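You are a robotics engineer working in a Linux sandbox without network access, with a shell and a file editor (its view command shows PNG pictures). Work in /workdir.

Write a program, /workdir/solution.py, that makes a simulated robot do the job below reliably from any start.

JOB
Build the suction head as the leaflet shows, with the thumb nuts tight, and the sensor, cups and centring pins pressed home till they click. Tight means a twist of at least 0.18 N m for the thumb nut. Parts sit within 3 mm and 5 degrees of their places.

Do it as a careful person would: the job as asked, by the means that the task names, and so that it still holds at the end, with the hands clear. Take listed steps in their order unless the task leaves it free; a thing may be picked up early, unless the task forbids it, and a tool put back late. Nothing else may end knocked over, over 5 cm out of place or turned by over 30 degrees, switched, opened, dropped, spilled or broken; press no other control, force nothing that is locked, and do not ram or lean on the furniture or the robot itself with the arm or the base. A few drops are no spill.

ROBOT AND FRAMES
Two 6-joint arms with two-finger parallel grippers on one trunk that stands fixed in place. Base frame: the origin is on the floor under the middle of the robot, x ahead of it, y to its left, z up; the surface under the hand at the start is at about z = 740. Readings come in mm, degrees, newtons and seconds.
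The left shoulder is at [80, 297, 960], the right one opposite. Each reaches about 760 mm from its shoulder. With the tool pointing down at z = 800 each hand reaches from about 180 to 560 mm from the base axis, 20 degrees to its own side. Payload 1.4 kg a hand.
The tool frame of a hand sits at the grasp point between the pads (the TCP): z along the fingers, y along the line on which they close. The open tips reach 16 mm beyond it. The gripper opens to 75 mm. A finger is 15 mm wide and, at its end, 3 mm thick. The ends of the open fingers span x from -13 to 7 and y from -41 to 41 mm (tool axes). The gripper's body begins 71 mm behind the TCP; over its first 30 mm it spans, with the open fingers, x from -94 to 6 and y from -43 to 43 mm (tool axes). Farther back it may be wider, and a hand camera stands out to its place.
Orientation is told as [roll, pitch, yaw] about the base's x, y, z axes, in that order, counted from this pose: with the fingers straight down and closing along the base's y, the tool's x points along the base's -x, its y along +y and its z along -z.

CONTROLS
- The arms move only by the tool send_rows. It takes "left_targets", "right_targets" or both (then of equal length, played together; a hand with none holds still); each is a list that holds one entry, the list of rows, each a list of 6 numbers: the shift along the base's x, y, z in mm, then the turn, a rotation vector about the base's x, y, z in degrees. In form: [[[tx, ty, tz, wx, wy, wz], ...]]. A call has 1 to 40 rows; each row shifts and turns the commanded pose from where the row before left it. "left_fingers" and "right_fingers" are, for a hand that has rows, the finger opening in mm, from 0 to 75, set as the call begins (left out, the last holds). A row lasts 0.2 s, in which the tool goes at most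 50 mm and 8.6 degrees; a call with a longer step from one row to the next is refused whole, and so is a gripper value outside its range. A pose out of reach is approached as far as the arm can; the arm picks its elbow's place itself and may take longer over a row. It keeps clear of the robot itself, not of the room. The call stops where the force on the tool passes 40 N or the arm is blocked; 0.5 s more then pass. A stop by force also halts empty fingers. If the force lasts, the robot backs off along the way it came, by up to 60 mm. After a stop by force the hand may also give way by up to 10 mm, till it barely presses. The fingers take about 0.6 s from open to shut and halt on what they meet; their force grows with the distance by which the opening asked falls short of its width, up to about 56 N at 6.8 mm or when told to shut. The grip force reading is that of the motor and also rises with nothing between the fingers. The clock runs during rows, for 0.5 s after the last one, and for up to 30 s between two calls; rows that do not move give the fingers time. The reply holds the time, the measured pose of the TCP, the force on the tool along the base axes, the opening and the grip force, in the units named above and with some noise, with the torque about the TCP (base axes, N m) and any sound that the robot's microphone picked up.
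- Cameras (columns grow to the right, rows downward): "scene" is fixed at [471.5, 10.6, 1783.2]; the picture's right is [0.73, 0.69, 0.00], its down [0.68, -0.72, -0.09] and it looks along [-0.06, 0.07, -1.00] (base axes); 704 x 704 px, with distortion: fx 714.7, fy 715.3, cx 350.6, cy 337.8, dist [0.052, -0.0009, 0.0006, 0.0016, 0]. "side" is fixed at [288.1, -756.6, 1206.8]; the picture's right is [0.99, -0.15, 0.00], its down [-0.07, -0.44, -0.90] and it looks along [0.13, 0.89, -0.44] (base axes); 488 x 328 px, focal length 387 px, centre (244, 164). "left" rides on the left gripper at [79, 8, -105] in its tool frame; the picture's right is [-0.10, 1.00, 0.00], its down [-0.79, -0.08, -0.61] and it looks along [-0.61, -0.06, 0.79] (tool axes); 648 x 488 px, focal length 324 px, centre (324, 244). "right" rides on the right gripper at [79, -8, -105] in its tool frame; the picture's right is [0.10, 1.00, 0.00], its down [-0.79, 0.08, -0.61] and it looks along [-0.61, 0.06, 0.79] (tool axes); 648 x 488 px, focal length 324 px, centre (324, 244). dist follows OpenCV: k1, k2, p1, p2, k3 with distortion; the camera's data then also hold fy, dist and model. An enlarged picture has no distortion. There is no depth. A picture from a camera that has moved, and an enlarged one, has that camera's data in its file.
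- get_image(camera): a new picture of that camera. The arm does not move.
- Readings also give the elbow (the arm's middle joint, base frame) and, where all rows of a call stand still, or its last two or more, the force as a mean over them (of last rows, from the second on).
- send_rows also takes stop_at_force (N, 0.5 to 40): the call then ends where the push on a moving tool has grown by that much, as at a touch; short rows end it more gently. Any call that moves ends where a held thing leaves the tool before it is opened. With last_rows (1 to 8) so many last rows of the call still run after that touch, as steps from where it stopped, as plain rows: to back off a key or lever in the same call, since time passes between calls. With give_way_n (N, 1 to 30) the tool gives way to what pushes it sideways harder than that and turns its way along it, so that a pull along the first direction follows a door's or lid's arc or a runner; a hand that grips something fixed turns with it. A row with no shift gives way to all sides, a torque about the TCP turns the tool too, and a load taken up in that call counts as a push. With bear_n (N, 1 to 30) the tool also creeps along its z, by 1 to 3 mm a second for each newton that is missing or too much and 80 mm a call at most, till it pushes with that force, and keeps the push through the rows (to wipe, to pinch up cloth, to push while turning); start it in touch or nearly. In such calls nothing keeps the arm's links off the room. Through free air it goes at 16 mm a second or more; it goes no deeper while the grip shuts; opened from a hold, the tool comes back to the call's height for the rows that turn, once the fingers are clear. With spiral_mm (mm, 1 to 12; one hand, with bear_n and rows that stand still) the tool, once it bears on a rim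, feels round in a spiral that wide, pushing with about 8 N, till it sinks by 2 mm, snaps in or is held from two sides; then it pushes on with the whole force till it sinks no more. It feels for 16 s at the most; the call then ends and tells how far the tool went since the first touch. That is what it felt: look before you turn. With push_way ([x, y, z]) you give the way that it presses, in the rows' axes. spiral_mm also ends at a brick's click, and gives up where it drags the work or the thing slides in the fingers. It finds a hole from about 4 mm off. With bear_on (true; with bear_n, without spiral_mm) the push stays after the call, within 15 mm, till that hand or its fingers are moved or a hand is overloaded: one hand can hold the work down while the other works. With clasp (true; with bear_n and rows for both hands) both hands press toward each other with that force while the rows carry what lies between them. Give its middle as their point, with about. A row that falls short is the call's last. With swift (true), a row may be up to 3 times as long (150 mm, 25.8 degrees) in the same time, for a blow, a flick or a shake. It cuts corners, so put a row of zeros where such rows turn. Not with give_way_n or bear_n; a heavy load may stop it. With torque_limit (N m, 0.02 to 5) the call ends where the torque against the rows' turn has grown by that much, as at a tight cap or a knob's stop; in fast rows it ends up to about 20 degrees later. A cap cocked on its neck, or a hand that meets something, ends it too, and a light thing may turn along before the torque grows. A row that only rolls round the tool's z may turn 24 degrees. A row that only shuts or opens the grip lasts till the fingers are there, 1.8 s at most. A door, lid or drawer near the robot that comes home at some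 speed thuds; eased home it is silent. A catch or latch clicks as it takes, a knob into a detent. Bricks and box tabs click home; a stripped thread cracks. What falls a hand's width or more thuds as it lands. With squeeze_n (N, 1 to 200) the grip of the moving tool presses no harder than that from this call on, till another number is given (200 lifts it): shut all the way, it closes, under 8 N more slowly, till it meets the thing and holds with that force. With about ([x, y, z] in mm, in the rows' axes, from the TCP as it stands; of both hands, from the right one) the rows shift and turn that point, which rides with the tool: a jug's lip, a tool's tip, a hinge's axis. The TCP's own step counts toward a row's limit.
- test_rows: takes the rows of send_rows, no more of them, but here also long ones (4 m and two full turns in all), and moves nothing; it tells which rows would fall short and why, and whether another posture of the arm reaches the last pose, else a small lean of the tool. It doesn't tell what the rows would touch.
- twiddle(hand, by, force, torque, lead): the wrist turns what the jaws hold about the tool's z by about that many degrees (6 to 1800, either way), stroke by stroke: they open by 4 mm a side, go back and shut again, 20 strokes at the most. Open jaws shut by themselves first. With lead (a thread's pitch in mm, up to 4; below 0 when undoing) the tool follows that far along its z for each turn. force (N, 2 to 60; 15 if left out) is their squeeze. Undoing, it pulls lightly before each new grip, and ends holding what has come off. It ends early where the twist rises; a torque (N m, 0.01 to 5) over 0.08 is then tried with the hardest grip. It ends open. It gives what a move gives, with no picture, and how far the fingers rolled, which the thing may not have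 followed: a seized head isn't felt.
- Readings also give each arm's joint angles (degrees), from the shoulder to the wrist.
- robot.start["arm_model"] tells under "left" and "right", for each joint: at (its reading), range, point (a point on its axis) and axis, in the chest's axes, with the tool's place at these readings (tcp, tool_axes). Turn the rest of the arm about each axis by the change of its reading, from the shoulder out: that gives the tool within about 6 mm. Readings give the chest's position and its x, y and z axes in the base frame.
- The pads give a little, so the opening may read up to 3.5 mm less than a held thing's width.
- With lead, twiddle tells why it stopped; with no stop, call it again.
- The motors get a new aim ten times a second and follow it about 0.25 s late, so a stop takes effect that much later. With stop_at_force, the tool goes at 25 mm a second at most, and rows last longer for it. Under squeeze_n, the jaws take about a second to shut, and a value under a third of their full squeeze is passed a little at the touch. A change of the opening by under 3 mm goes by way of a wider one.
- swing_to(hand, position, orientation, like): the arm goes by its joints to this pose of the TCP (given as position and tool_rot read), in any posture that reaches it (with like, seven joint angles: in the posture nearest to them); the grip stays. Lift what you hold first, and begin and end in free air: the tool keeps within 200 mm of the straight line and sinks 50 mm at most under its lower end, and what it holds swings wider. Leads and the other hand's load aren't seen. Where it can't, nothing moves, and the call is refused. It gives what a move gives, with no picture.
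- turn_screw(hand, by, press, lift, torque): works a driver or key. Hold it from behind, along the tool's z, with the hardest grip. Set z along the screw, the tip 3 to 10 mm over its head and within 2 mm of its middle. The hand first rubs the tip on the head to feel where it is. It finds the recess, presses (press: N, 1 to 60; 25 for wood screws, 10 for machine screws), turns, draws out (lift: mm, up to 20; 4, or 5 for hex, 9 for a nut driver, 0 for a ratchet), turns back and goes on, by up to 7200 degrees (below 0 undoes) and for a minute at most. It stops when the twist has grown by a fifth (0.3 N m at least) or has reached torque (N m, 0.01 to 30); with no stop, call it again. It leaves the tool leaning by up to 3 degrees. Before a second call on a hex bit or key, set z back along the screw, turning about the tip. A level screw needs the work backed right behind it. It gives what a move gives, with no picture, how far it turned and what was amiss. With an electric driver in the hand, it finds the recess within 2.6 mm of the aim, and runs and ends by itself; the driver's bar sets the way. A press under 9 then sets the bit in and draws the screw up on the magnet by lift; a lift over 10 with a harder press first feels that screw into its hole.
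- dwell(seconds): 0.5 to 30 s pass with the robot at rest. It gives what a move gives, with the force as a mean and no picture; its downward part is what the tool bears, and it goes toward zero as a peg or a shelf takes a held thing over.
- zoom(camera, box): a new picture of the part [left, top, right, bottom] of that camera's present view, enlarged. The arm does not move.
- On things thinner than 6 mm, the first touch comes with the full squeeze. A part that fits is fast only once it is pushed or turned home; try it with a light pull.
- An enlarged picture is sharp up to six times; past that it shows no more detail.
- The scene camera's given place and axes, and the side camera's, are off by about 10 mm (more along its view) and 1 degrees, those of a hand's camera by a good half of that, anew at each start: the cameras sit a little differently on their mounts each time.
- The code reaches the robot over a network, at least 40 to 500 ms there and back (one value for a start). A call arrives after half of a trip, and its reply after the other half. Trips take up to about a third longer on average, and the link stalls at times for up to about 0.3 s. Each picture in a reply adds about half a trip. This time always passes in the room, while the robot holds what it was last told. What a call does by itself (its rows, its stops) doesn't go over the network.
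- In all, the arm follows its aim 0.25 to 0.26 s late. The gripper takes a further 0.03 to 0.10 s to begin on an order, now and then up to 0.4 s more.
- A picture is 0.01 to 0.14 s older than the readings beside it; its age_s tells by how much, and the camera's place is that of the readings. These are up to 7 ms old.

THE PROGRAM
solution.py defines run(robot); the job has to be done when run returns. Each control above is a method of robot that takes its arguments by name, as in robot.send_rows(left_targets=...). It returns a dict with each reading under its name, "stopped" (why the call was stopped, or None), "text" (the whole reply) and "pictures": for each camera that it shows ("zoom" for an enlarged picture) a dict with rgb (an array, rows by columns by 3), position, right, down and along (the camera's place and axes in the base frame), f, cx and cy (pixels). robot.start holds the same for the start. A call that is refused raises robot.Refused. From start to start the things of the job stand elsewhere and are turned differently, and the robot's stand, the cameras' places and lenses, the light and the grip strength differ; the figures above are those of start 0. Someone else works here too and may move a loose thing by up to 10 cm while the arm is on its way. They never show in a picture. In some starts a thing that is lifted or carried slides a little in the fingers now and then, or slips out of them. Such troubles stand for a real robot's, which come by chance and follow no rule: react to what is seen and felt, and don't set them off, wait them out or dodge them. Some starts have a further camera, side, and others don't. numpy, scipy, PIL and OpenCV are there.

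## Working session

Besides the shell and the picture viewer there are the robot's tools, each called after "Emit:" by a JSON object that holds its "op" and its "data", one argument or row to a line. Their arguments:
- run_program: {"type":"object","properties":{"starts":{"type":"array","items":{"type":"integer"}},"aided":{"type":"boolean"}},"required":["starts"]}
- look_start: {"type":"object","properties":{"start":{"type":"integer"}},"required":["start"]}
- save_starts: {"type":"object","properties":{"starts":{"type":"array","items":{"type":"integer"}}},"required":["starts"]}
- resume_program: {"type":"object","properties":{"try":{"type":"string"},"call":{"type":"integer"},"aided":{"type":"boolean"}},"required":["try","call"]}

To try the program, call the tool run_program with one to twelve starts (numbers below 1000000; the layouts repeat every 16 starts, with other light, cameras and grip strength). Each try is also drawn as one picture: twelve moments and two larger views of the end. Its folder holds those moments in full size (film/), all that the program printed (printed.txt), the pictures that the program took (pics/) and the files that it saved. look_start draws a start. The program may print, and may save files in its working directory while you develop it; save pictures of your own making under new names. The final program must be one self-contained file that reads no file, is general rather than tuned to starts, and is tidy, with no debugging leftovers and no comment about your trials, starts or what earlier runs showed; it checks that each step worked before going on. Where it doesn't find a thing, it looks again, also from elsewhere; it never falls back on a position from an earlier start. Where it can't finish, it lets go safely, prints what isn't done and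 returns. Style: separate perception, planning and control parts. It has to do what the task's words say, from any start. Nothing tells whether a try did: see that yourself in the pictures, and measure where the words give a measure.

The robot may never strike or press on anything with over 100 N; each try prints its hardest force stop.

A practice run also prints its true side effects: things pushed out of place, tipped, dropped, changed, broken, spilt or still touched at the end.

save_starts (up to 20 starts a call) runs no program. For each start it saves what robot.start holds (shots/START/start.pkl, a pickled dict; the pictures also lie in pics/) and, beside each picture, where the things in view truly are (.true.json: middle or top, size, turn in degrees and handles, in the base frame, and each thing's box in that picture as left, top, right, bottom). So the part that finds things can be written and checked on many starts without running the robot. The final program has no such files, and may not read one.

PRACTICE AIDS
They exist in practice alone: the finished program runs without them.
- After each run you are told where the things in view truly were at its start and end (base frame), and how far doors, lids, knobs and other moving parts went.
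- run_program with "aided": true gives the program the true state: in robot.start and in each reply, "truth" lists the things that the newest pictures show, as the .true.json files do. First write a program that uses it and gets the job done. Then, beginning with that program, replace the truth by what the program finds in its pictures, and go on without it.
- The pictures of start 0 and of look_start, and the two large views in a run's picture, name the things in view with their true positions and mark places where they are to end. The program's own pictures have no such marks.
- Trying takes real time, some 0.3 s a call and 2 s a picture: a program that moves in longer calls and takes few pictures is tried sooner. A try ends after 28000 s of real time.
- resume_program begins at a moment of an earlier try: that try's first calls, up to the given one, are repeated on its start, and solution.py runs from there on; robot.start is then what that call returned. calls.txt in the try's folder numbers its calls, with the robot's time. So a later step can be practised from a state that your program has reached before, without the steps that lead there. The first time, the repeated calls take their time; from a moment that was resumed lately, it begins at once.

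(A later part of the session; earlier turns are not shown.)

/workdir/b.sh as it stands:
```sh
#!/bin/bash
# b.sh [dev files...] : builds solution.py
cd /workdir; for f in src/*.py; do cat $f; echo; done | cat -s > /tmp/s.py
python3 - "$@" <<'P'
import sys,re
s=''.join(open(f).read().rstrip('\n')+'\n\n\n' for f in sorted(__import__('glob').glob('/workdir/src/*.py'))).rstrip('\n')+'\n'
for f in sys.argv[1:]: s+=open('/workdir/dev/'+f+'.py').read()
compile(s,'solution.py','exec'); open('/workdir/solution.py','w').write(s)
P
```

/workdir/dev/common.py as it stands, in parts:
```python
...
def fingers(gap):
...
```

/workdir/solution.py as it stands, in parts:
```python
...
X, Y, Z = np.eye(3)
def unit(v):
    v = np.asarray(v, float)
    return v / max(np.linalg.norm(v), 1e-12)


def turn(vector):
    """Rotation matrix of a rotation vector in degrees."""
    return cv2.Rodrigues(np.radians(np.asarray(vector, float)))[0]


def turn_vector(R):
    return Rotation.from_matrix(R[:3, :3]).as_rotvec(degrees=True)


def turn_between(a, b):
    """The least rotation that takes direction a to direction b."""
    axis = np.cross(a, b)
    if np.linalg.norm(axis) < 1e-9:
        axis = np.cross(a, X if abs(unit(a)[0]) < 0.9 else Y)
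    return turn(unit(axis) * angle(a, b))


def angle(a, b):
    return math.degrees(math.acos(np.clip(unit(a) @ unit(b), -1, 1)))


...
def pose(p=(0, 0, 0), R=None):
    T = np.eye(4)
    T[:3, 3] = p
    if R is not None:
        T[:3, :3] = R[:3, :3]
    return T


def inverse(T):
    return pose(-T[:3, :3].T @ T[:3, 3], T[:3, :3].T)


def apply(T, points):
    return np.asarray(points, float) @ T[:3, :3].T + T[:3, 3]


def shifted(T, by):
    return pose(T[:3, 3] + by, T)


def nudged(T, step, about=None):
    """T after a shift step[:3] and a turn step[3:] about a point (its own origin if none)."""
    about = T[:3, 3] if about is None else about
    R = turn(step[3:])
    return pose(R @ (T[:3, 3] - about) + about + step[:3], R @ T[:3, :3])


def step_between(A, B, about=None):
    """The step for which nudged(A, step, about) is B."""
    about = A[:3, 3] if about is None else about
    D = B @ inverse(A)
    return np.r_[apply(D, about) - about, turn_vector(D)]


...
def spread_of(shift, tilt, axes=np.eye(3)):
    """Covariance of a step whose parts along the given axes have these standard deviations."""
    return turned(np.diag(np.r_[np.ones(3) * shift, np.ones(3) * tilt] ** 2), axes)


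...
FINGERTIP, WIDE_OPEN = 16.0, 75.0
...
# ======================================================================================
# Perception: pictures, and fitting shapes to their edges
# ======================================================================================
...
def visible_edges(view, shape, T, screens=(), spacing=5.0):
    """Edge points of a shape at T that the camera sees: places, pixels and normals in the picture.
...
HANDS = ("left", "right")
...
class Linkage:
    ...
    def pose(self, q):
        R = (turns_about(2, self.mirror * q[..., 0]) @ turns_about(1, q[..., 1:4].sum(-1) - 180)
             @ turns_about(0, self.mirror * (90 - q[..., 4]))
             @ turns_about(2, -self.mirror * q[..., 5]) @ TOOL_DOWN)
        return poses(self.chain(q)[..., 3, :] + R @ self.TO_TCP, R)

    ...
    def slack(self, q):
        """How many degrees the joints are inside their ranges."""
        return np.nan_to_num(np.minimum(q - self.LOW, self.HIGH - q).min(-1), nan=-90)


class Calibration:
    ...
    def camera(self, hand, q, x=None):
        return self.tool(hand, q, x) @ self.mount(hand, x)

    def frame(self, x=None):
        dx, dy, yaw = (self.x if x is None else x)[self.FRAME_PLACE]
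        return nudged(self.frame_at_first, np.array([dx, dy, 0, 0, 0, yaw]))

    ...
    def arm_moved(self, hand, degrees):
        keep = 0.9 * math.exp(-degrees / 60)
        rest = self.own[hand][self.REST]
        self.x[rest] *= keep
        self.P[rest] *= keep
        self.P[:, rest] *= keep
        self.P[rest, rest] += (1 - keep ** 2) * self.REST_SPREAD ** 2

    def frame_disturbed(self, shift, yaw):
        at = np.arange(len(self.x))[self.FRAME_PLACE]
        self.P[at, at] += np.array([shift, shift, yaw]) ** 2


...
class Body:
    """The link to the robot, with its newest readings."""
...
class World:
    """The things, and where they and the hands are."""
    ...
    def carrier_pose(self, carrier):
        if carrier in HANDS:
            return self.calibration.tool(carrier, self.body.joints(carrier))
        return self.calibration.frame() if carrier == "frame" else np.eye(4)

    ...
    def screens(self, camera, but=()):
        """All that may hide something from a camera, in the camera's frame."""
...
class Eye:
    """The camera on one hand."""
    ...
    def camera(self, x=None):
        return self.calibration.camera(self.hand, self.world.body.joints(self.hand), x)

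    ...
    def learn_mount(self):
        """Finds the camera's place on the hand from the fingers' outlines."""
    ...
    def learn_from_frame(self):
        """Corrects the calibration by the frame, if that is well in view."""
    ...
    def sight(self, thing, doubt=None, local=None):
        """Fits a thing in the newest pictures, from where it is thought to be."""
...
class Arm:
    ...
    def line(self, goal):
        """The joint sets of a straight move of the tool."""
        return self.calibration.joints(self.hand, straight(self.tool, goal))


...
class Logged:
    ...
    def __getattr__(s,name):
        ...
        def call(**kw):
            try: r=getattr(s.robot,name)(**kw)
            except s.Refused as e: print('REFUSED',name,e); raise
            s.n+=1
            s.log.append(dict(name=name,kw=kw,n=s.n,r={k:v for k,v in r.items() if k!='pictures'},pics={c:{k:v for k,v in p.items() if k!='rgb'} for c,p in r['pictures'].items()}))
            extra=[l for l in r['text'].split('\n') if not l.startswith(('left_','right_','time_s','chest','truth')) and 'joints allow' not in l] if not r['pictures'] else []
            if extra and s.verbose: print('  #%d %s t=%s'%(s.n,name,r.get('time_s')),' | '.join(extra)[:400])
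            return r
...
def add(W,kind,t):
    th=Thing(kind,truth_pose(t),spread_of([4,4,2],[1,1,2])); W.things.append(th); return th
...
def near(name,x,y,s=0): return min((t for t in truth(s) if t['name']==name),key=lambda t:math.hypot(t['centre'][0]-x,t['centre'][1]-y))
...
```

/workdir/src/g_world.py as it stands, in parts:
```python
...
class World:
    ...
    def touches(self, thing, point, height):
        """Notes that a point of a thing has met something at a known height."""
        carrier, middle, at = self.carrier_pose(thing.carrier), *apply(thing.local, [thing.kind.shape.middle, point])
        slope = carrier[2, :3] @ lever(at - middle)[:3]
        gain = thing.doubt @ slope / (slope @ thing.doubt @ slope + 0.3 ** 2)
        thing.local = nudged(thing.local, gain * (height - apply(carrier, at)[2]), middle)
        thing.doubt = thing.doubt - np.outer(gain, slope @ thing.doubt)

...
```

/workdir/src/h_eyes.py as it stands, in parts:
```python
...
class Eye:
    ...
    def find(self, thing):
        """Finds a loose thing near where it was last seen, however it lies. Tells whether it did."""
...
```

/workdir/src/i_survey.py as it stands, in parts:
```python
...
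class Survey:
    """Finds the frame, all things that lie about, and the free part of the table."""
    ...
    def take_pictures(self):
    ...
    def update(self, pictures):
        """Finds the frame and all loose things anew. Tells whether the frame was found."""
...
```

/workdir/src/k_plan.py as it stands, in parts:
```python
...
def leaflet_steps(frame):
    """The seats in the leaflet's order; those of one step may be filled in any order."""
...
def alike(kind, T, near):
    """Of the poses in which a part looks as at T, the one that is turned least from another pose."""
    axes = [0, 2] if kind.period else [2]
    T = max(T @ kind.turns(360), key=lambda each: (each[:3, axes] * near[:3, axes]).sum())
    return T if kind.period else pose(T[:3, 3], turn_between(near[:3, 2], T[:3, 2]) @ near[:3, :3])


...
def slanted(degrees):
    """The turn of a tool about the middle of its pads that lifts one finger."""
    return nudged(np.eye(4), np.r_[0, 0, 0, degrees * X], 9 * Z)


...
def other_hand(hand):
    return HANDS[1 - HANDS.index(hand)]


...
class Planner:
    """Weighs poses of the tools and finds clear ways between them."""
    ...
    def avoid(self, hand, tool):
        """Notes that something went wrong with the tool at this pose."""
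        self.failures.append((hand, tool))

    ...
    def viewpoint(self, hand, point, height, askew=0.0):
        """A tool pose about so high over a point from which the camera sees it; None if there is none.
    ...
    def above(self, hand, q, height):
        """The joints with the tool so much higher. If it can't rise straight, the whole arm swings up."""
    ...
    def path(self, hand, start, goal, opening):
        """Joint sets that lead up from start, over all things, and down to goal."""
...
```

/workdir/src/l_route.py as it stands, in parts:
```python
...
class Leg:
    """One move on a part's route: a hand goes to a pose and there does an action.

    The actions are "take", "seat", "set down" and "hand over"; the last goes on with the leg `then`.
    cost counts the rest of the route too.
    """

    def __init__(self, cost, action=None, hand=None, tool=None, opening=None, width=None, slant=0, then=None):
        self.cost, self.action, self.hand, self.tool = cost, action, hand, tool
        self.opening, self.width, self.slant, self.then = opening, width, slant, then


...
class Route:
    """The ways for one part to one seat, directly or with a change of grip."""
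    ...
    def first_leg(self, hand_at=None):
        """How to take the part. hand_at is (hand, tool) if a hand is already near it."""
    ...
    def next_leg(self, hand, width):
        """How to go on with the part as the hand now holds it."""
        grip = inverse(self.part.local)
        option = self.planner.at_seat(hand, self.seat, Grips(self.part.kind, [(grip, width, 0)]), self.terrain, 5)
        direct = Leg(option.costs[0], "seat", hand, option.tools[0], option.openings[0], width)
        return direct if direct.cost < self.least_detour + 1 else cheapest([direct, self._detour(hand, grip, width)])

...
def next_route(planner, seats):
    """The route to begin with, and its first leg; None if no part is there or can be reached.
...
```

```bash
cd /workdir && cat > src/m_control.py <<'E'
# ======================================================================================
# Control: moving one arm
# ======================================================================================

STILL = [0.0] * 6
FULL_SQUEEZE = 200


class Trouble(Exception):
    """A step did not work. The job takes stock and tries again."""


class Arm:
    """Drives one arm by its joints.

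    Friction keeps each joint short of its aim, so the aim is led ahead by that much. The joints
    are springs, so the arm pushes by aiming beyond what it touches.
    """

    LAG = np.array([0.25, 0.72, 0.6, 0.38, 0.35, 0.4])
    STIFFNESS = np.array([80.0, 80, 80, 10, 10, 10])

    def __init__(self, planner, hand):
        self.planner, self.world, self.body, self.hand = planner, planner.world, planner.world.body, hand
        self.calibration, self.links = self.world.calibration, self.world.calibration.links[hand]
        self.eye = Eye(self.world, hand)
        self.aim, self.stop_lag = self.q, self.LAG.copy()
        self.leads = np.array([-self.LAG, self.LAG])
        self.held_width, self.sounds = None, ""

    @property
    def q(self):
        return self.body.joints(self.hand)

    @property
    def tool(self):
        return self.world.carrier_pose(self.hand)

    @property
    def opening(self):
        return self.body.opening(self.hand)

    def joints(self, tool):
        q = self.calibration.joints(self.hand, tool)
        if self.links.slack(q) < 0:
            self.planner.avoid(self.hand, tool)
            raise Trouble("a pose is out of reach")
        return q

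    def act(self, control, **arguments):
        """Makes a call that may move this arm."""
        before = self.q
        reply = self.body.call(control, **arguments)
        self.calibration.arm_moved(self.hand, np.abs(self.q - before).max())
        self.sounds += str(reply.get("heard") or "")
        return reply

    def send(self, rows, opening=None, **options):
        options[self.hand + "_targets"] = [[[float(v) for v in row] for row in rows]]
        if opening is not None:
            options[self.hand + "_fingers"] = float(np.clip(opening, 0, WIDE_OPEN))
        reply = self.act("send_rows", **options)
        if reply["stopped"]:
            self.aim = self.q
            raise Trouble(reply["stopped"])
        if self.held_width and self.opening < self.held_width - 4:
            self.relax()
            raise Trouble("the part has left the fingers")
        return reply

    def grip(self, squeeze=FULL_SQUEEZE):
        """Shuts the fingers. Gives their opening."""
        self.send([STILL], 0, squeeze_n=squeeze)
        return self.opening

    def release(self, opening):
        self.held_width = None
        self.send([STILL], opening)

    def rows_to(self, aims, pace):
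        """Rows that lead the aim through these joint sets, at most `pace` mm a row."""
        marks = np.vstack([self.aim, aims])
        T = self.links.pose(marks)
        steps = np.array([step_between(a, b) for a, b in zip(T, T[1:])])
        lengths = np.maximum(np.linalg.norm(steps[:, :3], axis=1) / pace,
                             np.linalg.norm(steps[:, 3:], axis=1) / (pace / 5.5))
        along = np.r_[0, np.cumsum(lengths + 1e-9)]
        count = int(along[-1]) + 1
        weights = np.r_[0.5, np.ones(count - 1), 0.5, 0.2] if count > 1 else np.array([0.7, 0.3])
        at = np.r_[0, np.cumsum(weights)] / weights.sum() * along[-1]
        T = self.links.pose(np.array([np.interp(at, along, column) for column in marks.T]).T)
        return [step_between(a, b) for a, b in zip(T, T[1:])]

    def follow(self, path, pace=44.0, opening=None, free=True, **options):
        """Moves through joint sets that lie close together. In free air, it checks that it arrives."""
        lead, last, aims = self.aim - self.q, self.q, []
        for q in path:
            lead = np.clip(lead + 8 * (q - last), *self.leads)
            aims.append(q + lead)
            last = q
        rows = self.rows_to(np.array(aims), pace) + [STILL]
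        for first in range(0, len(rows), 40):
            self.send(rows[first:first + 40], opening, **options)
        self.aim = aims[-1]
        print('   go', len(rows), ((self.q - last) * 100).round(), (lead * 100).round(), step_between(self.links.pose(last), self.links.pose(self.q))[:3])  # DEV
        if free and np.abs(self.q - last).max() > 3:
            self.planner.avoid(self.hand, self.calibration.tool(self.hand, last))
            self.relax()
            raise Trouble("the arm fell short")
        if free:
            led = np.array([lead <= self.leads[0], lead >= self.leads[1]])
            self.leads = np.clip(self.leads + 0.25 * led * np.clip(last - self.q, -0.5, 0.5),
                                 [-2 * self.LAG, 0 * self.LAG], [0 * self.LAG, 2 * self.LAG])

    def travel(self, q, opening=None):
        """Goes to a joint set over all things."""
        width = self.opening if opening is None else max(opening, self.opening)
        self.follow(self.planner.path(self.hand, self.q, q, width), opening=opening)

    def move(self, q, pace=20.0, **options):
        """Goes straight to a joint set."""
        self.follow(self.planner.line(self.hand, self.q, q), pace, **options)

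    def rise(self, height, pace=20.0):
        self.move(self.planner.above(self.hand, self.q, height), pace)

    def set_aim(self, *aims):
        """Gives the joints these aims one after the other, with a row each if they are near."""
        marks = [self.aim]
        for aim in aims:
            marks += list(np.linspace(marks[-1], aim, int(np.abs(aim - marks[-1]).max() / 2.5) + 2)[1:])
        T = self.links.pose(np.array(marks))
        reply = self.send([step_between(a, b) for a, b in zip(T, T[1:])] + [STILL])
        self.aim = aims[-1]
        return reply

    def relax(self):
        """Sets the aim to where the arm is, so that it no longer pushes."""
        self.aim = self.q
        self.act("swing_to", hand=self.hand, position=self.body.readings[self.hand + "_position"],
                 orientation=self.body.readings[self.hand + "_tool_rot"])

    def levers(self, point):
        """How far a point of the tool moves, and the tool turns, for a degree of each joint."""
        tools = self.calibration.tool(self.hand, self.q + np.vstack([0 * self.q, np.eye(6) / 10]))
        return 10 * np.array([step_between(tools[0], tool, apply(tools[0], point)) for tool in tools[1:]]).T

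    def wind_up(self, point, force=(0, 0, 0), torque=(0, 0, 0)):
        """By how much to lead the joints so that a point of the tool bears on something like this."""
        work = self.levers(point).T @ np.r_[np.array(force) / 1000, np.radians(torque)]
        lead = np.degrees(np.degrees(work) / self.STIFFNESS)
        return lead + np.clip(2 * lead, *self.leads)

    def trim(self, points, goals, way, tolerance=0.35, tries=5):
        """Puts points of the tool on parallel lines, by the wrist joints, which move most finely.

        A joint only stops well after a run-up. Gives how far off the points stay.
        """
        across = np.linalg.svd(way[None])[2][1:]
        used = slice(3, 5 if len(points) == 1 else 6)
        for attempt in range(tries + 1):
            q, miss = self.q, (goals - apply(self.tool, points)) @ across.T
            worst = np.linalg.norm(miss, axis=1).max()
            if worst < tolerance * (1 + 0.1 * attempt) or attempt == tries:
                return worst
            levers = np.vstack([across @ self.levers(point)[:3, used] for point in points])
            need = np.zeros(6)
            need[used] = np.clip(np.linalg.lstsq(levers, miss.ravel(), rcond=None)[0], -2.5, 2.5)
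            need[used] *= np.abs(need[used] * levers).max(0) > 0.5 * tolerance
            side = np.sign(need)
            back = q + side * np.minimum(np.abs(need) - 0.5 - self.LAG, 0)
            aim = q + need + side * self.stop_lag
            self.set_aim(back, back, (back + aim) / 2, (back + 7 * aim) / 8, aim)
            lag = np.clip(side * (aim - self.q), 0, 1)
            self.stop_lag += 0.6 * np.abs(side) * (lag - self.stop_lag)
            print('   trim', miss.ravel().round(2), (need[3:] * 100).round(), (lag[3:] * 100).round(), ((self.q - q) * 100).round())  # DEV

    def dip(self, point, depth):
        """Lowers a point of the tool by the shoulder alone, or raises it; no other joint slips then."""
        degrees = depth / -self.levers(point)[2, 1]
        lead = self.leads[int(degrees > 0), 1]
        self.set_aim(*[self.q + np.eye(6)[1] * (lead + share * degrees) for share in (0, 0.5, 0.85, 1)])
E
cat > src/n_skills.py <<'E'
# ======================================================================================
# Control: setting a held part on its seat
# ======================================================================================

class Fitting:
    """The work of one arm at one seat, with the part in its fingers."""

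    HOVER, GAP = 14.0, 3.0
    SLIP = spread_of([2.0, 0.5, 2.0], [2, 6, 2])
    CREEP = spread_of([0.15, 0.1, 0.15], 0.3)

    def __init__(self, arm, seat, part):
        self.arm, self.world, self.seat, self.part = arm, arm.world, seat, part

    def home(self):
        """The pose that the part is to have."""
        return alike(self.part.kind, self.world.pose(self.seat.base) @ self.seat.local, self.world.pose(self.part))

    def joints_at(self, height):
        """The joints with which the part is so high over its seat."""
        return self.arm.joints(shifted(self.home(), height * Z) @ inverse(self.part.local))

    def points(self):
        """The points of the part that meet its mate, in its own frame."""
        flipped = self.part.kind.reversible and self.world.pose(self.part)[2, 2] < 0
        return self.seat.points + flipped * self.part.kind.height * Z

    def misses(self):
        """How far each of these points is from its place."""
        return apply(self.world.pose(self.part), self.points()) - apply(self.home(), self.points())

    def height(self):
        return self.misses()[:, 2].max()

    def look(self, slack):
        """Finds the mate and the held part in one picture."""
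        eye, world, base = self.arm.eye, self.world, self.seat.base
        eye.look(apply(world.pose(self.part), self.points().mean(0)) + 6 * Z, 32 + np.ptp(self.points()) / 2)
        if not eye.learn_from_frame():
            raise Trouble("the frame is not where it was")
        if base is not world.frame and not eye.sight(base, spread_of([0.4, 0.4, 0.1], 0.1)):
            raise Trouble("the %s is not where it was" % base.kind.name)
        pivots = [nudged(self.part.local, np.r_[0, 0, 0, degrees * Y], 6 * Z) for degrees in range(-48, 49, 8)]
        if not (eye.sight(self.part, slack) or eye.sight(self.part, 9 * self.SLIP, pivots)):
            raise Trouble("the %s does not show in the fingers" % self.part.kind.name)
        overlay(eye, [self.part, world.frame, base], 'seat')  # DEV
        print('  misses', self.misses().round(2).tolist(), 'tilt', round(angle(self.world.pose(self.part)[:3, 2], self.home()[:3, 2]), 1))  # DEV

    def approach(self, tool):
        """Brings the part over its seat. Tells whether it still sits in the fingers as it did."""
        self.arm.travel(self.arm.joints(shifted(tool, (self.seat.depth + self.HOVER) * Z)))
        before = self.part.local
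        self.look(self.SLIP)
        slip = step_between(before, self.part.local, 6 * Z)
        return np.linalg.norm(slip[:3]) < 5 and angle(before[:3, 2], self.part.local[:3, 2]) < 7

    def enter(self, needed):
        """Gets the part's underside so far past the mouth of its mate, by aiming and dipping."""
        arm, mouth = self.arm, self.seat.depth
        offsets = [0 * Z] * 2 + [0.8 * turn(yaw * Z) @ arm.tool[:3, 1] for yaw in (90, 270, 0, 180, 135, 315)]
        for attempt, offset in enumerate(offsets):
            if attempt % 4 == 0:
                if attempt:
                    arm.rise(8)
                arm.move(self.joints_at(mouth + self.GAP + 1), 8)
                self.look(self.CREEP)
            tips = apply(self.part.local, self.points())
            if self.misses()[:, 2].min() < mouth + 1.5:
                arm.dip(tips.mean(0), self.misses()[:, 2].min() - mouth - self.GAP)
            goals = apply(self.home(), self.points()) + (mouth - 0.3) * Z + offset * (1, 1, 0)
            off = arm.trim(tips, goals, unit(arm.levers(tips.mean(0))[:3, 1]))
            arm.dip(tips.mean(0), self.height() - mouth + 2.5)
            print('  dipped', attempt, round(off, 2), (self.misses() - mouth * Z).round(2).tolist())  # DEV
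            arm.move(self.joints_at(mouth - needed - 4), 5, free=False)
            print('  pushed', (self.misses() - mouth * Z).round(2).tolist())  # DEV
            if self.height() < mouth - needed:
                return
            self.world.calibration.frame_disturbed(0.3, 0.15)
            self.look(self.CREEP)
            if self.height() < mouth - needed:
                return
            self.world.touches(self.part, self.points()[self.misses()[:, 2].argmax()], self.home()[2, 3] + mouth)
            print('  touch', (self.misses() - mouth * Z).round(2).tolist())  # DEV
            arm.set_aim(arm.q)
        raise Trouble("the %s does not go onto its seat" % self.part.kind.name)

    def wiggle(self, force, sideways):
        """Pushes the part down while pushing it to all sides in turn."""
        arm, tip = self.arm, apply(self.part.local, self.points()).mean(0)
        twist = 0.12 * sideways * np.ptp(self.points()) / 200
        leads = [arm.wind_up(tip, sideways * turn(yaw * Z) @ X - force * Z, twist * math.sin(math.radians(1.5 * yaw)) * Z)
                 for yaw in range(0, 720, 60)]
        arm.set_aim(*[arm.q + lead for lead in leads], arm.q + arm.wind_up(tip, -force * Z))

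    def slide_home(self):
        """Lowers the part along its mate as far as it goes easily."""
        catches = 0
        while self.height() > 1.0 and catches < (1 if self.seat.snap else 5):
            before = self.height()
            goal = max(before - 22, -2.0)
            self.arm.move(self.joints_at(goal), 10, free=False)
            print('  slid', self.misses().round(1).tolist(), self.arm.sounds)  # DEV
            if self.height() > max(goal + 5, 1.0) or self.height() > before - 1:
                catches += 1
                if not self.seat.snap:
                    self.wiggle(2.0 + catches, 1.0 + 0.3 * catches)
                    print('  wiggled', self.misses().round(1).tolist())  # DEV

    def press(self):
        """Presses the part down till it clicks. Tells whether it did."""
        arm, tip = self.arm, apply(self.part.local, self.points()).mean(0)
        for force in (10, 18, 26):
            if "snap" in arm.sounds or "click" in arm.sounds:
                break
            reply = arm.set_aim(self.joints_at(max(self.height() - 6, 0)) + arm.wind_up(tip, -force * Z))
            print('  pressed', force, self.misses().round(1).tolist(), reply[arm.hand + '_wrist_force'], arm.sounds)  # DEV
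        return "snap" in arm.sounds or "click" in arm.sounds

    def let_go(self, opening):
        """Leaves the part where it is and lifts the hand off."""
        self.arm.set_aim(self.arm.q)
        self.world.hand_over(self.part, "frame")
        self.arm.release(opening)
        self.world.calibration.frame_disturbed(1.0, 0.5)


def inspect(arm, seat, part):
    """Looks for a part on its seat from where the arm is. Gives how high it sits; None if it isn't there."""
    world, kind = arm.world, seat.kind
    home = alike(kind, seat.base.local @ seat.local, part.local)
    height = float(np.clip(part.local[2, 3] - home[2, 3], 0, seat.depth))
    arm.eye.look(apply(world.pose(world.frame) @ home, kind.shape.middle) + height * Z, kind.shape.radius + 15)
    if not arm.eye.learn_from_frame([part]):
        raise Trouble("the frame is not where it was")
    part.local, part.doubt = shifted(home, height * Z), spread_of([0.5, 0.5, 1.5 + height / 2], [1.5, 1.5, 0.5])
    seen = arm.eye.sight(part, 0 * part.doubt, [shifted(home, up * Z) for up in np.arange(0, seat.depth, 4)])
    overlay(arm.eye, [part, world.frame], 'done')  # DEV
    heights = apply(part.local, kind.shape.middle + seat.points) - apply(home, kind.shape.middle + seat.points)
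    print('  inspect', seen, heights.round(2).tolist(), 'tilt', round(angle(part.local[:3, 2], home[:3, 2]), 1))  # DEV
    return heights[:, 2].max() if seen else None
E
cat > src/p_job.py <<'E'
# ======================================================================================
# The job
# ======================================================================================

class Missing(Trouble):
    """A loose part is not where it was seen."""


class Job:
    """Fills the seats one after the other, and takes stock anew after any trouble."""

    LOOK_HEIGHT, PATIENCE = 55.0, 30

    def __init__(self, robot):
        self.robot, self.world = robot, World(Body(robot))
        self.planner, self.survey = Planner(self.world), Survey(self.world)
        self.arms = {hand: Arm(self.planner, hand) for hand in HANDS}
        self.calibrated, self.route, self.troubles = set(), None, 0

    # ---- Getting ready ----

    def park(self, arm):
        if np.abs(arm.q - PARKED).max() > 4:
            if self.world.ground is None:
                arm.follow(np.linspace(arm.q, PARKED, 40)[1:])
            else:
                arm.travel(PARKED)

    def take_stock(self):
        """Surveys the table with the arms out of the way."""
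        for arm in self.arms.values():
            self.park(arm)
        if not self.survey.update(self.survey.take_pictures()):
            raise Trouble("the frame does not show")
        print('SURVEY', len(self.world.things), self.world.calibration.frame()[:3, 3])  # DEV

    def use(self, hand):
        """Gives an arm that is calibrated, with the other one out of its way."""
        arm = self.arms[hand]
        self.park(self.arms[other_hand(hand)])
        if hand not in self.calibrated:
            self.calibrate(arm)
        return arm

    def calibrate(self, arm):
        """Looks at the frame from three sides."""
        seen = 0
        for askew, height in ((0, 190), (-55, 175), (55, 175), (25, 230), (-25, 230)):
            tool = self.planner.viewpoint(arm.hand, self.world.pose(self.world.frame)[:3, 3], height,
                                          askew * arm.links.mirror)
            if tool is not None and seen < 3:
                arm.travel(arm.joints(tool), WIDE_OPEN)
                arm.eye.look()
                if not seen:
                    arm.eye.learn_mount()
                seen += arm.eye.learn_from_frame()
                overlay(arm.eye, [self.world.frame], 'cal')  # DEV
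        if seen < 2:
            raise Trouble("the %s camera does not find the frame" % arm.hand)
        self.calibrated.add(arm.hand)

    # ---- The legs of a route ----

    def take(self, leg):
        """Looks at a loose part from near by, picks it up and lifts it."""
        part, seat = self.route.part, self.route.seat
        for _ in range(4):
            arm, planned = self.use(leg.hand), leg
            arm.travel(self.planner.above(arm.hand, arm.joints(leg.tool), self.LOOK_HEIGHT), leg.opening)
            arm.eye.look(apply(part.local, part.kind.shape.middle), part.kind.shape.radius + 16)
            found = arm.eye.find(part)
            overlay(arm.eye, [part], 'find')  # DEV
            if not found:
                raise Missing("the %s is not where it was" % part.kind.name)
            leg = Route(self.planner, part, seat).first_leg((leg.hand, leg.tool))
            if not leg.hand:
                raise Trouble("there is no way to take the %s" % part.kind.name)
            change = step_between(planned.tool, leg.tool)
            print('  take', leg.hand, round(leg.cost, 1), change, 'slant', leg.slant, 'open', leg.opening)  # DEV
            if leg.hand == planned.hand and np.linalg.norm(change[3:]) < 35 and np.linalg.norm(change[:3]) < 30:
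                break
        arm = self.use(leg.hand)
        if np.linalg.norm(change) > 4:
            arm.move(self.planner.above(arm.hand, arm.joints(leg.tool), self.LOOK_HEIGHT), 30, opening=leg.opening)
        self.close_on(arm, part, leg)
        arm.rise(30, 12 if part.kind in HOLDERS else 20)
        return arm

    def close_on(self, arm, part, leg):
        """Brings the open fingers round a part and shuts them."""
        arm.move(arm.joints(leg.tool), 15, opening=leg.opening)
        if abs(arm.tool[2, 3] - leg.tool[2, 3]) > 2:
            arm.move(arm.joints(leg.tool), 8)
        arm.trim(9 * Z[None], apply(leg.tool, [9 * Z]), leg.tool[:3, 2], 1.2, 2)
        reached = inverse(arm.tool)
        width = arm.grip()
        print('  grip', width, step_between(leg.tool, inverse(reached)), step_between(inverse(reached), arm.tool))  # DEV
        if not leg.width - 4 < width < leg.width + 3:
            self.planner.avoid(arm.hand, leg.tool)
            arm.release(leg.opening)
            raise Trouble("the fingers did not get the %s" % part.kind.name)
        meant = reached @ leg.tool @ slanted(-leg.slant)
        between = apply(meant, 9 * Z)
        squared = np.r_[-between[1] * Y, turn_vector(turn_between(meant[:3, 1], Y))]
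        part.local, part.carrier = nudged(reached @ self.world.pose(part), squared, between), arm.hand
        part.doubt = spread_of([1.0, 0.4, 1.0], [1, 3, 1]) * (1 + abs(leg.slant) / 6)
        arm.held_width = width

    def set_down(self, arm, leg):
        part = self.route.part
        arm.travel(self.planner.above(arm.hand, arm.joints(leg.tool), 25))
        arm.move(arm.joints(shifted(leg.tool, -2.5 * Z)), 8, free=False)
        arm.set_aim(arm.q)
        self.world.hand_over(part, "table")
        arm.release(leg.opening)
        arm.rise(40)
        self.route = None

    def hand_over(self, giver, leg):
        """Holds the part out, and takes it with the other hand."""
        part, then = self.route.part, leg.then
        taker, take = self.arms[then.hand], inverse(part.local) @ then.tool
        giver.travel(giver.joints(leg.tool))
        for back in (70, 35):
            q = taker.joints(self.world.pose(part) @ take @ pose(-back * Z))
            taker.travel(q, then.opening) if back > 50 else taker.move(q)
            taker.eye.look(apply(self.world.pose(part), part.kind.shape.middle), part.kind.shape.radius + 20)
            if not taker.eye.sight(part, spread_of(back / 15, 2)):
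                raise Trouble("the %s does not show in the other hand" % part.kind.name)
            overlay(taker.eye, [part], 'hand')  # DEV
        then.tool = self.world.pose(part) @ take
        self.close_on(taker, part, then)
        giver.release(leg.opening)
        giver.move(giver.joints(giver.tool @ pose(-50 * Z)))
        self.park(giver)
        return taker

    def seat(self, arm, leg):
        """Sets the held part on its seat and sees that it is there."""
        part, seat = self.route.part, self.route.seat
        fitting = Fitting(arm, seat, part)
        if not fitting.approach(leg.tool):
            return
        arm.sounds = ""
        fitting.enter(3.0)
        fitting.slide_home()
        if seat.snap:
            fitting.press()
        fitting.let_go(leg.opening)
        arm.rise(35)
        height = inspect(arm, seat, part)
        say('SEATED', part.kind.name, height if height is None else round(height, 1), arm.sounds, arm.body.readings['time_s'])  # DEV
        seat.part, self.route = part, None

    def advance(self, seats):
        """Does the next leg for the part in hand, or else takes up a part for one of these seats."""
        if self.route is None or self.route.part.carrier not in HANDS:
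            self.route, leg = next_route(self.planner, seats)
            if self.route is None:
                raise Trouble("no part can be taken")
            print('ROUTE', self.route.part.kind.name, self.route.part.local[:3, 3], self.route.seat.local[:3, 3], leg.hand, round(leg.cost, 1), self.world.body.readings['time_s'])  # DEV
            self.take(leg)
            return
        part, arm = self.route.part, self.arms[self.route.part.carrier]
        leg = Route(self.planner, part, self.route.seat).next_leg(arm.hand, arm.held_width + 1.5)
        print(' LEG', leg.action, round(leg.cost, 1), self.world.body.readings['time_s'])  # DEV
        if not leg.action:
            raise Trouble("there is no way on for the %s" % part.kind.name)
        {"seat": self.seat, "set down": self.set_down, "hand over": self.hand_over}[leg.action](arm, leg)
E
cat > dev/harness.py <<'E'


# ---------------- development harness ----------------
import pickle, time, os, sys, traceback
np.set_printoptions(suppress=True,linewidth=200,precision=1)
class Logged:
    def __init__(s,robot,n=0,verbose=1):
        s.robot=robot; s.start=robot.start; s.Refused=robot.Refused; s.log=[]; s.n=n; s.verbose=verbose
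    def __getattr__(s,name):
        if name.startswith('__') or name=='robot': raise AttributeError(name)
        def call(**kw):
            try: r=getattr(s.robot,name)(**kw)
            except s.Refused as e: print('REFUSED',name,e); raise
            s.n+=1
            s.log.append(dict(name=name,kw=kw,n=s.n,r={k:v for k,v in r.items() if k not in('pictures','text')},pics={c:{k:v for k,v in p.items() if k!='rgb'} for c,p in r['pictures'].items()}))
            extra=[l for l in r['text'].split('\n') if not l.startswith(('left_','right_','time_s','chest','truth')) and 'joints allow' not in l] if not r['pictures'] else []
            if extra and s.verbose: print('  #%d %s t=%s'%(s.n,name,r.get('time_s')),' | '.join(extra)[:400])
            return r
        return call
    def save(s): pickle.dump(s.log,open('log.pkl','wb'))
def overlay(eye,things,name):
    v=eye.views[-1]; im=v.rgb[:,:,::-1].copy(); B=inverse(eye.camera()); R=eye.world.body.robot
    for t in set(things):
        for u in visible_edges(v,t.kind.shape,B@eye.world.pose(t),eye.world.screens(eye.camera(),[t]),7)[1].round().astype(int): im[u[1]:u[1]+2,u[0]:u[0]+2]=(0,255,255) if t is things[0] else (255,0,255)
    cv2.imwrite('o%04d%s.jpg'%(R.n,name),im,[1,85]); print('  pic',R.n,name)
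    R.log[-1]['note']=dict(tag=name,hand=eye.hand,camera=eye.camera(),things=[(t.kind.name,eye.world.pose(t),t.carrier) for t in eye.world.things],which=eye.world.things.index(things[0]),hands=[(eye.world.carrier_pose(h),eye.world.body.opening(h)) for h in HANDS])
import builtins
_log=open('log.txt','w') if 'runs' in os.getcwd() else sys.stdout
def print(*a,**k): builtins.print(*a,**k,file=_log,flush=True)
def say(*a): builtins.print(*a); print(*a)
def guarded(f,R):
    try: f()
    except Exception as e: print(traceback.format_exc()); say('EXC',repr(e)[:150])
    finally: R.save(); say('cpu %.0f calls %d'%(time.process_time(),R.n))
Survey.next={}
E
cat > dev/f1.py <<'E'
def run(robot):
    s=int(os.getcwd().split('start')[-1]); R=Logged(robot); J=Job(R)
    def job():
        for a in J.arms.values(): a.relax()
        J.take_stock()
        for k,seats in enumerate(leaflet_steps(J.world.frame)):
            if k==1: seats=seats[::2]
            if k==2: seats=seats[:1]
            if k==3: break
            while any(x.part is None for x in seats): J.advance([x for x in seats if x.part is None])
    guarded(job,R)
E
./b.sh harness f1 && python3 -c "
import time;t=time.time();exec(open('solution.py').read());print(time.time()-t)"
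```

```text
1.5051465034484863
```

Emit:
{"op": "run_program", "data": {
  "starts": [16,19,18]
}}

```text
start 16: the program ran to its end; ended at 38 s after 19 calls; force stops 0; side effects: none; picture: runs/014_start16/film.png
truly, at the start (base frame, mm): suction head frame middle [410.0, 55.0, 785.0], turned 75.0 degrees; vacuum block middle [566.0, -177.0, 766.0], turned 88.0 degrees; spacer sleeve middle [525.0, 411.0, 762.0], turned -169.0 degrees; spacer sleeve middle [258.0, 249.0, 762.0], turned 111.0 degrees; spacer sleeve middle [475.0, 250.0, 762.0], turned 10.0 degrees; spacer sleeve middle [242.0, 287.0, 762.0], turned -161.0 degrees; cup rail middle [252.0, 70.0, 756.0], turned -82.0 degrees; cup rail middle [561.0, 93.0, 756.0], turned 86.0 degrees; tray sensor middle [495.0, -210.0, 793.0], turned 90.0 degrees; thumb nut middle [416.0, 445.0, 748.0], turned -91.0 degrees; thumb nut middle [350.0, 358.0, 760.0], turned 170.0 degrees; thumb nut middle [220.0, 336.0, 748.0], turned -50.0 degrees; thumb nut middle [466.0, 411.0, 748.0], turned -88.0 degrees; suction cup middle [421.0, -256.0, 754.0], turned -15.0 degrees; suction cup middle [315.0, -251.0, 754.0], turned 164.0 degrees; suction cup middle [259.0, -98.0, 754.0], turned 109.0 degrees
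truly, at the end (base frame, mm): suction head frame middle [410.0, 55.0, 785.0], turned 75.0 degrees; vacuum block middle [566.0, -177.0, 766.0], turned 88.0 degrees; spacer sleeve middle [525.0, 411.0, 762.0], turned -169.0 degrees; spacer sleeve middle [258.0, 249.0, 762.0], turned 111.0 degrees; spacer sleeve middle [475.0, 250.0, 762.0], turned 10.0 degrees; spacer sleeve middle [242.0, 287.0, 762.0], turned -161.0 degrees; cup rail middle [252.0, 70.0, 756.0], turned -82.0 degrees; cup rail middle [561.0, 93.0, 756.0], turned 86.0 degrees; tray sensor middle [495.0, -210.0, 793.0], turned 90.0 degrees; thumb nut middle [416.0, 445.0, 748.0], turned -91.0 degrees; thumb nut middle [350.0, 358.0, 760.0], turned 170.0 degrees; thumb nut middle [220.0, 336.0, 748.0], turned -50.0 degrees; thumb nut middle [466.0, 411.0, 748.0], turned -88.0 degrees; suction cup middle [421.0, -256.0, 754.0], turned -15.0 degrees; suction cup middle [315.0, -251.0, 754.0], turned 164.0 degrees; suction cup middle [259.0, -98.0, 754.0], turned 109.0 degrees
EXC Trouble('a pose is out of reach')
cpu 17 calls 19

start 19: the program ran to its end; ended at 139 s after 81 calls; force stops 0; side effects: sh sensor is still touched; picture: runs/014_start19/film.png
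truly, at the start (base frame, mm): suction head frame middle [428.0, -78.0, 785.0], turned -91.0 degrees; vacuum block middle [541.0, -245.0, 769.0], turned 57.0 degrees; spacer sleeve middle [635.0, 104.0, 762.0], turned 62.0 degrees; spacer sleeve middle [618.0, -6.0, 762.0], turned -176.0 degrees; spacer sleeve middle [498.0, 259.0, 762.0], turned -155.0 degrees; spacer sleeve middle [650.0, 168.0, 762.0], turned -134.0 degrees; cup rail middle [307.0, -109.0, 756.0], turned -97.0 degrees; cup rail middle [580.0, -75.0, 756.0], turned -90.0 degrees; tray sensor middle [545.0, -360.0, 793.0], turned 90.0 degrees; thumb nut middle [294.0, 84.0, 748.0], turned 1.0 degrees; thumb nut middle [567.0, 97.0, 760.0], turned -146.0 degrees; thumb nut middle [426.0, 227.0, 748.0], turned 91.0 degrees; thumb nut middle [586.0, 264.0, 748.0], turned -98.0 degrees; suction cup middle [284.0, -265.0, 754.0], turned 32.0 degrees; suction cup middle [556.0, -413.0, 754.0], turned 74.0 degrees; suction cup middle [501.0, -411.0, 754.0], turned 89.0 degrees
truly, at the end (base frame, mm): suction head frame middle [428.0, -78.0, 785.0], turned -91.0 degrees; vacuum block middle [429.0, -49.0, 774.0], turned 89.0 degrees; spacer sleeve middle [635.0, 104.0, 762.0], turned 62.0 degrees; spacer sleeve middle [618.0, -6.0, 762.0], turned -176.0 degrees; spacer sleeve middle [498.0, 259.0, 762.0], turned -155.0 degrees; spacer sleeve middle [650.0, 168.0, 762.0], turned -134.0 degrees; cup rail middle [307.0, -109.0, 756.0], turned -97.0 degrees; cup rail middle [580.0, -75.0, 756.0], turned -90.0 degrees; tray sensor middle [427.0, -116.0, 795.0], turned 66.0 degrees; thumb nut middle [294.0, 84.0, 748.0], turned 1.0 degrees; thumb nut middle [567.0, 97.0, 760.0], turned -146.0 degrees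; thumb nut middle [426.0, 227.0, 748.0], turned 91.0 degrees; thumb nut middle [586.0, 264.0, 748.0], turned -98.0 degrees; suction cup middle [284.0, -265.0, 754.0], turned 32.0 degrees; suction cup middle [556.0, -413.0, 754.0], turned 74.0 degrees; suction cup middle [501.0, -411.0, 754.0], turned 89.0 degrees
SEATED vacuum block 0.5  71.7
EXC Trouble('stopped in row 4 (left hand): the arm was blocked; the commanded pose is now the measured one')
cpu 33 calls 81

start 18: the program ran to its end; ended at 270 s after 169 calls; force stops 0; side effects: none; picture: runs/014_start18/film.png
truly, at the start (base frame, mm): suction head frame middle [479.0, 15.0, 785.0], turned -90.0 degrees; vacuum block middle [598.0, -297.0, 772.0], turned 94.0 degrees; spacer sleeve middle [593.0, 316.0, 762.0], turned -145.0 degrees; spacer sleeve middle [278.0, 180.0, 762.0], turned -135.0 degrees; spacer sleeve middle [384.0, 340.0, 762.0], turned -90.0 degrees; spacer sleeve middle [587.0, 142.0, 762.0], turned 55.0 degrees; cup rail middle [297.0, -48.0, 756.0], turned -84.0 degrees; cup rail middle [594.0, -27.0, 756.0], turned 84.0 degrees; tray sensor middle [551.0, -301.0, 793.0], turned 92.0 degrees; thumb nut middle [492.0, 326.0, 748.0], turned -100.0 degrees; thumb nut middle [267.0, 314.0, 748.0], turned 141.0 degrees; thumb nut middle [542.0, 265.0, 760.0], turned 180.0 degrees; thumb nut middle [266.0, 103.0, 748.0], turned 94.0 degrees; suction cup middle [372.0, -405.0, 754.0], turned -73.0 degrees; suction cup middle [562.0, -367.0, 754.0], turned -21.0 degrees; suction cup middle [485.0, -321.0, 766.0], turned 144.0 degrees
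truly, at the end (base frame, mm): suction head frame middle [479.0, 15.0, 785.0], turned -90.0 degrees; vacuum block middle [478.0, 43.0, 774.0], turned -89.0 degrees; spacer sleeve middle [424.0, -85.0, 776.0], turned 174.0 degrees; spacer sleeve middle [278.0, 180.0, 762.0], turned -135.0 degrees; spacer sleeve middle [423.0, 114.0, 776.0], turned -127.0 degrees; spacer sleeve middle [587.0, 142.0, 762.0], turned 55.0 degrees; cup rail middle [423.0, 15.0, 815.0], turned -90.0 degrees; cup rail middle [594.0, -27.0, 756.0], turned 84.0 degrees; tray sensor middle [479.0, -23.0, 795.0], turned 116.0 degrees; thumb nut middle [492.0, 326.0, 748.0], turned -100.0 degrees; thumb nut middle [267.0, 314.0, 748.0], turned 141.0 degrees; thumb nut middle [542.0, 265.0, 760.0], turned 180.0 degrees; thumb nut middle [266.0, 103.0, 748.0], turned 94.0 degrees; suction cup middle [372.0, -405.0, 754.0], turned -73.0 degrees; suction cup middle [562.0, -367.0, 754.0], turned -21.0 degrees; suction cup middle [485.0, -321.0, 766.0], turned 144.0 degrees
SEATED sensor 0.6 snap 71.6
SEATED vacuum block 0.0  130.6
SEATED spacer sleeve 0.6  193.1
SEATED spacer sleeve 0.8  234.6
SEATED cup rail -0.3  270.0
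cpu 43 calls 169
```

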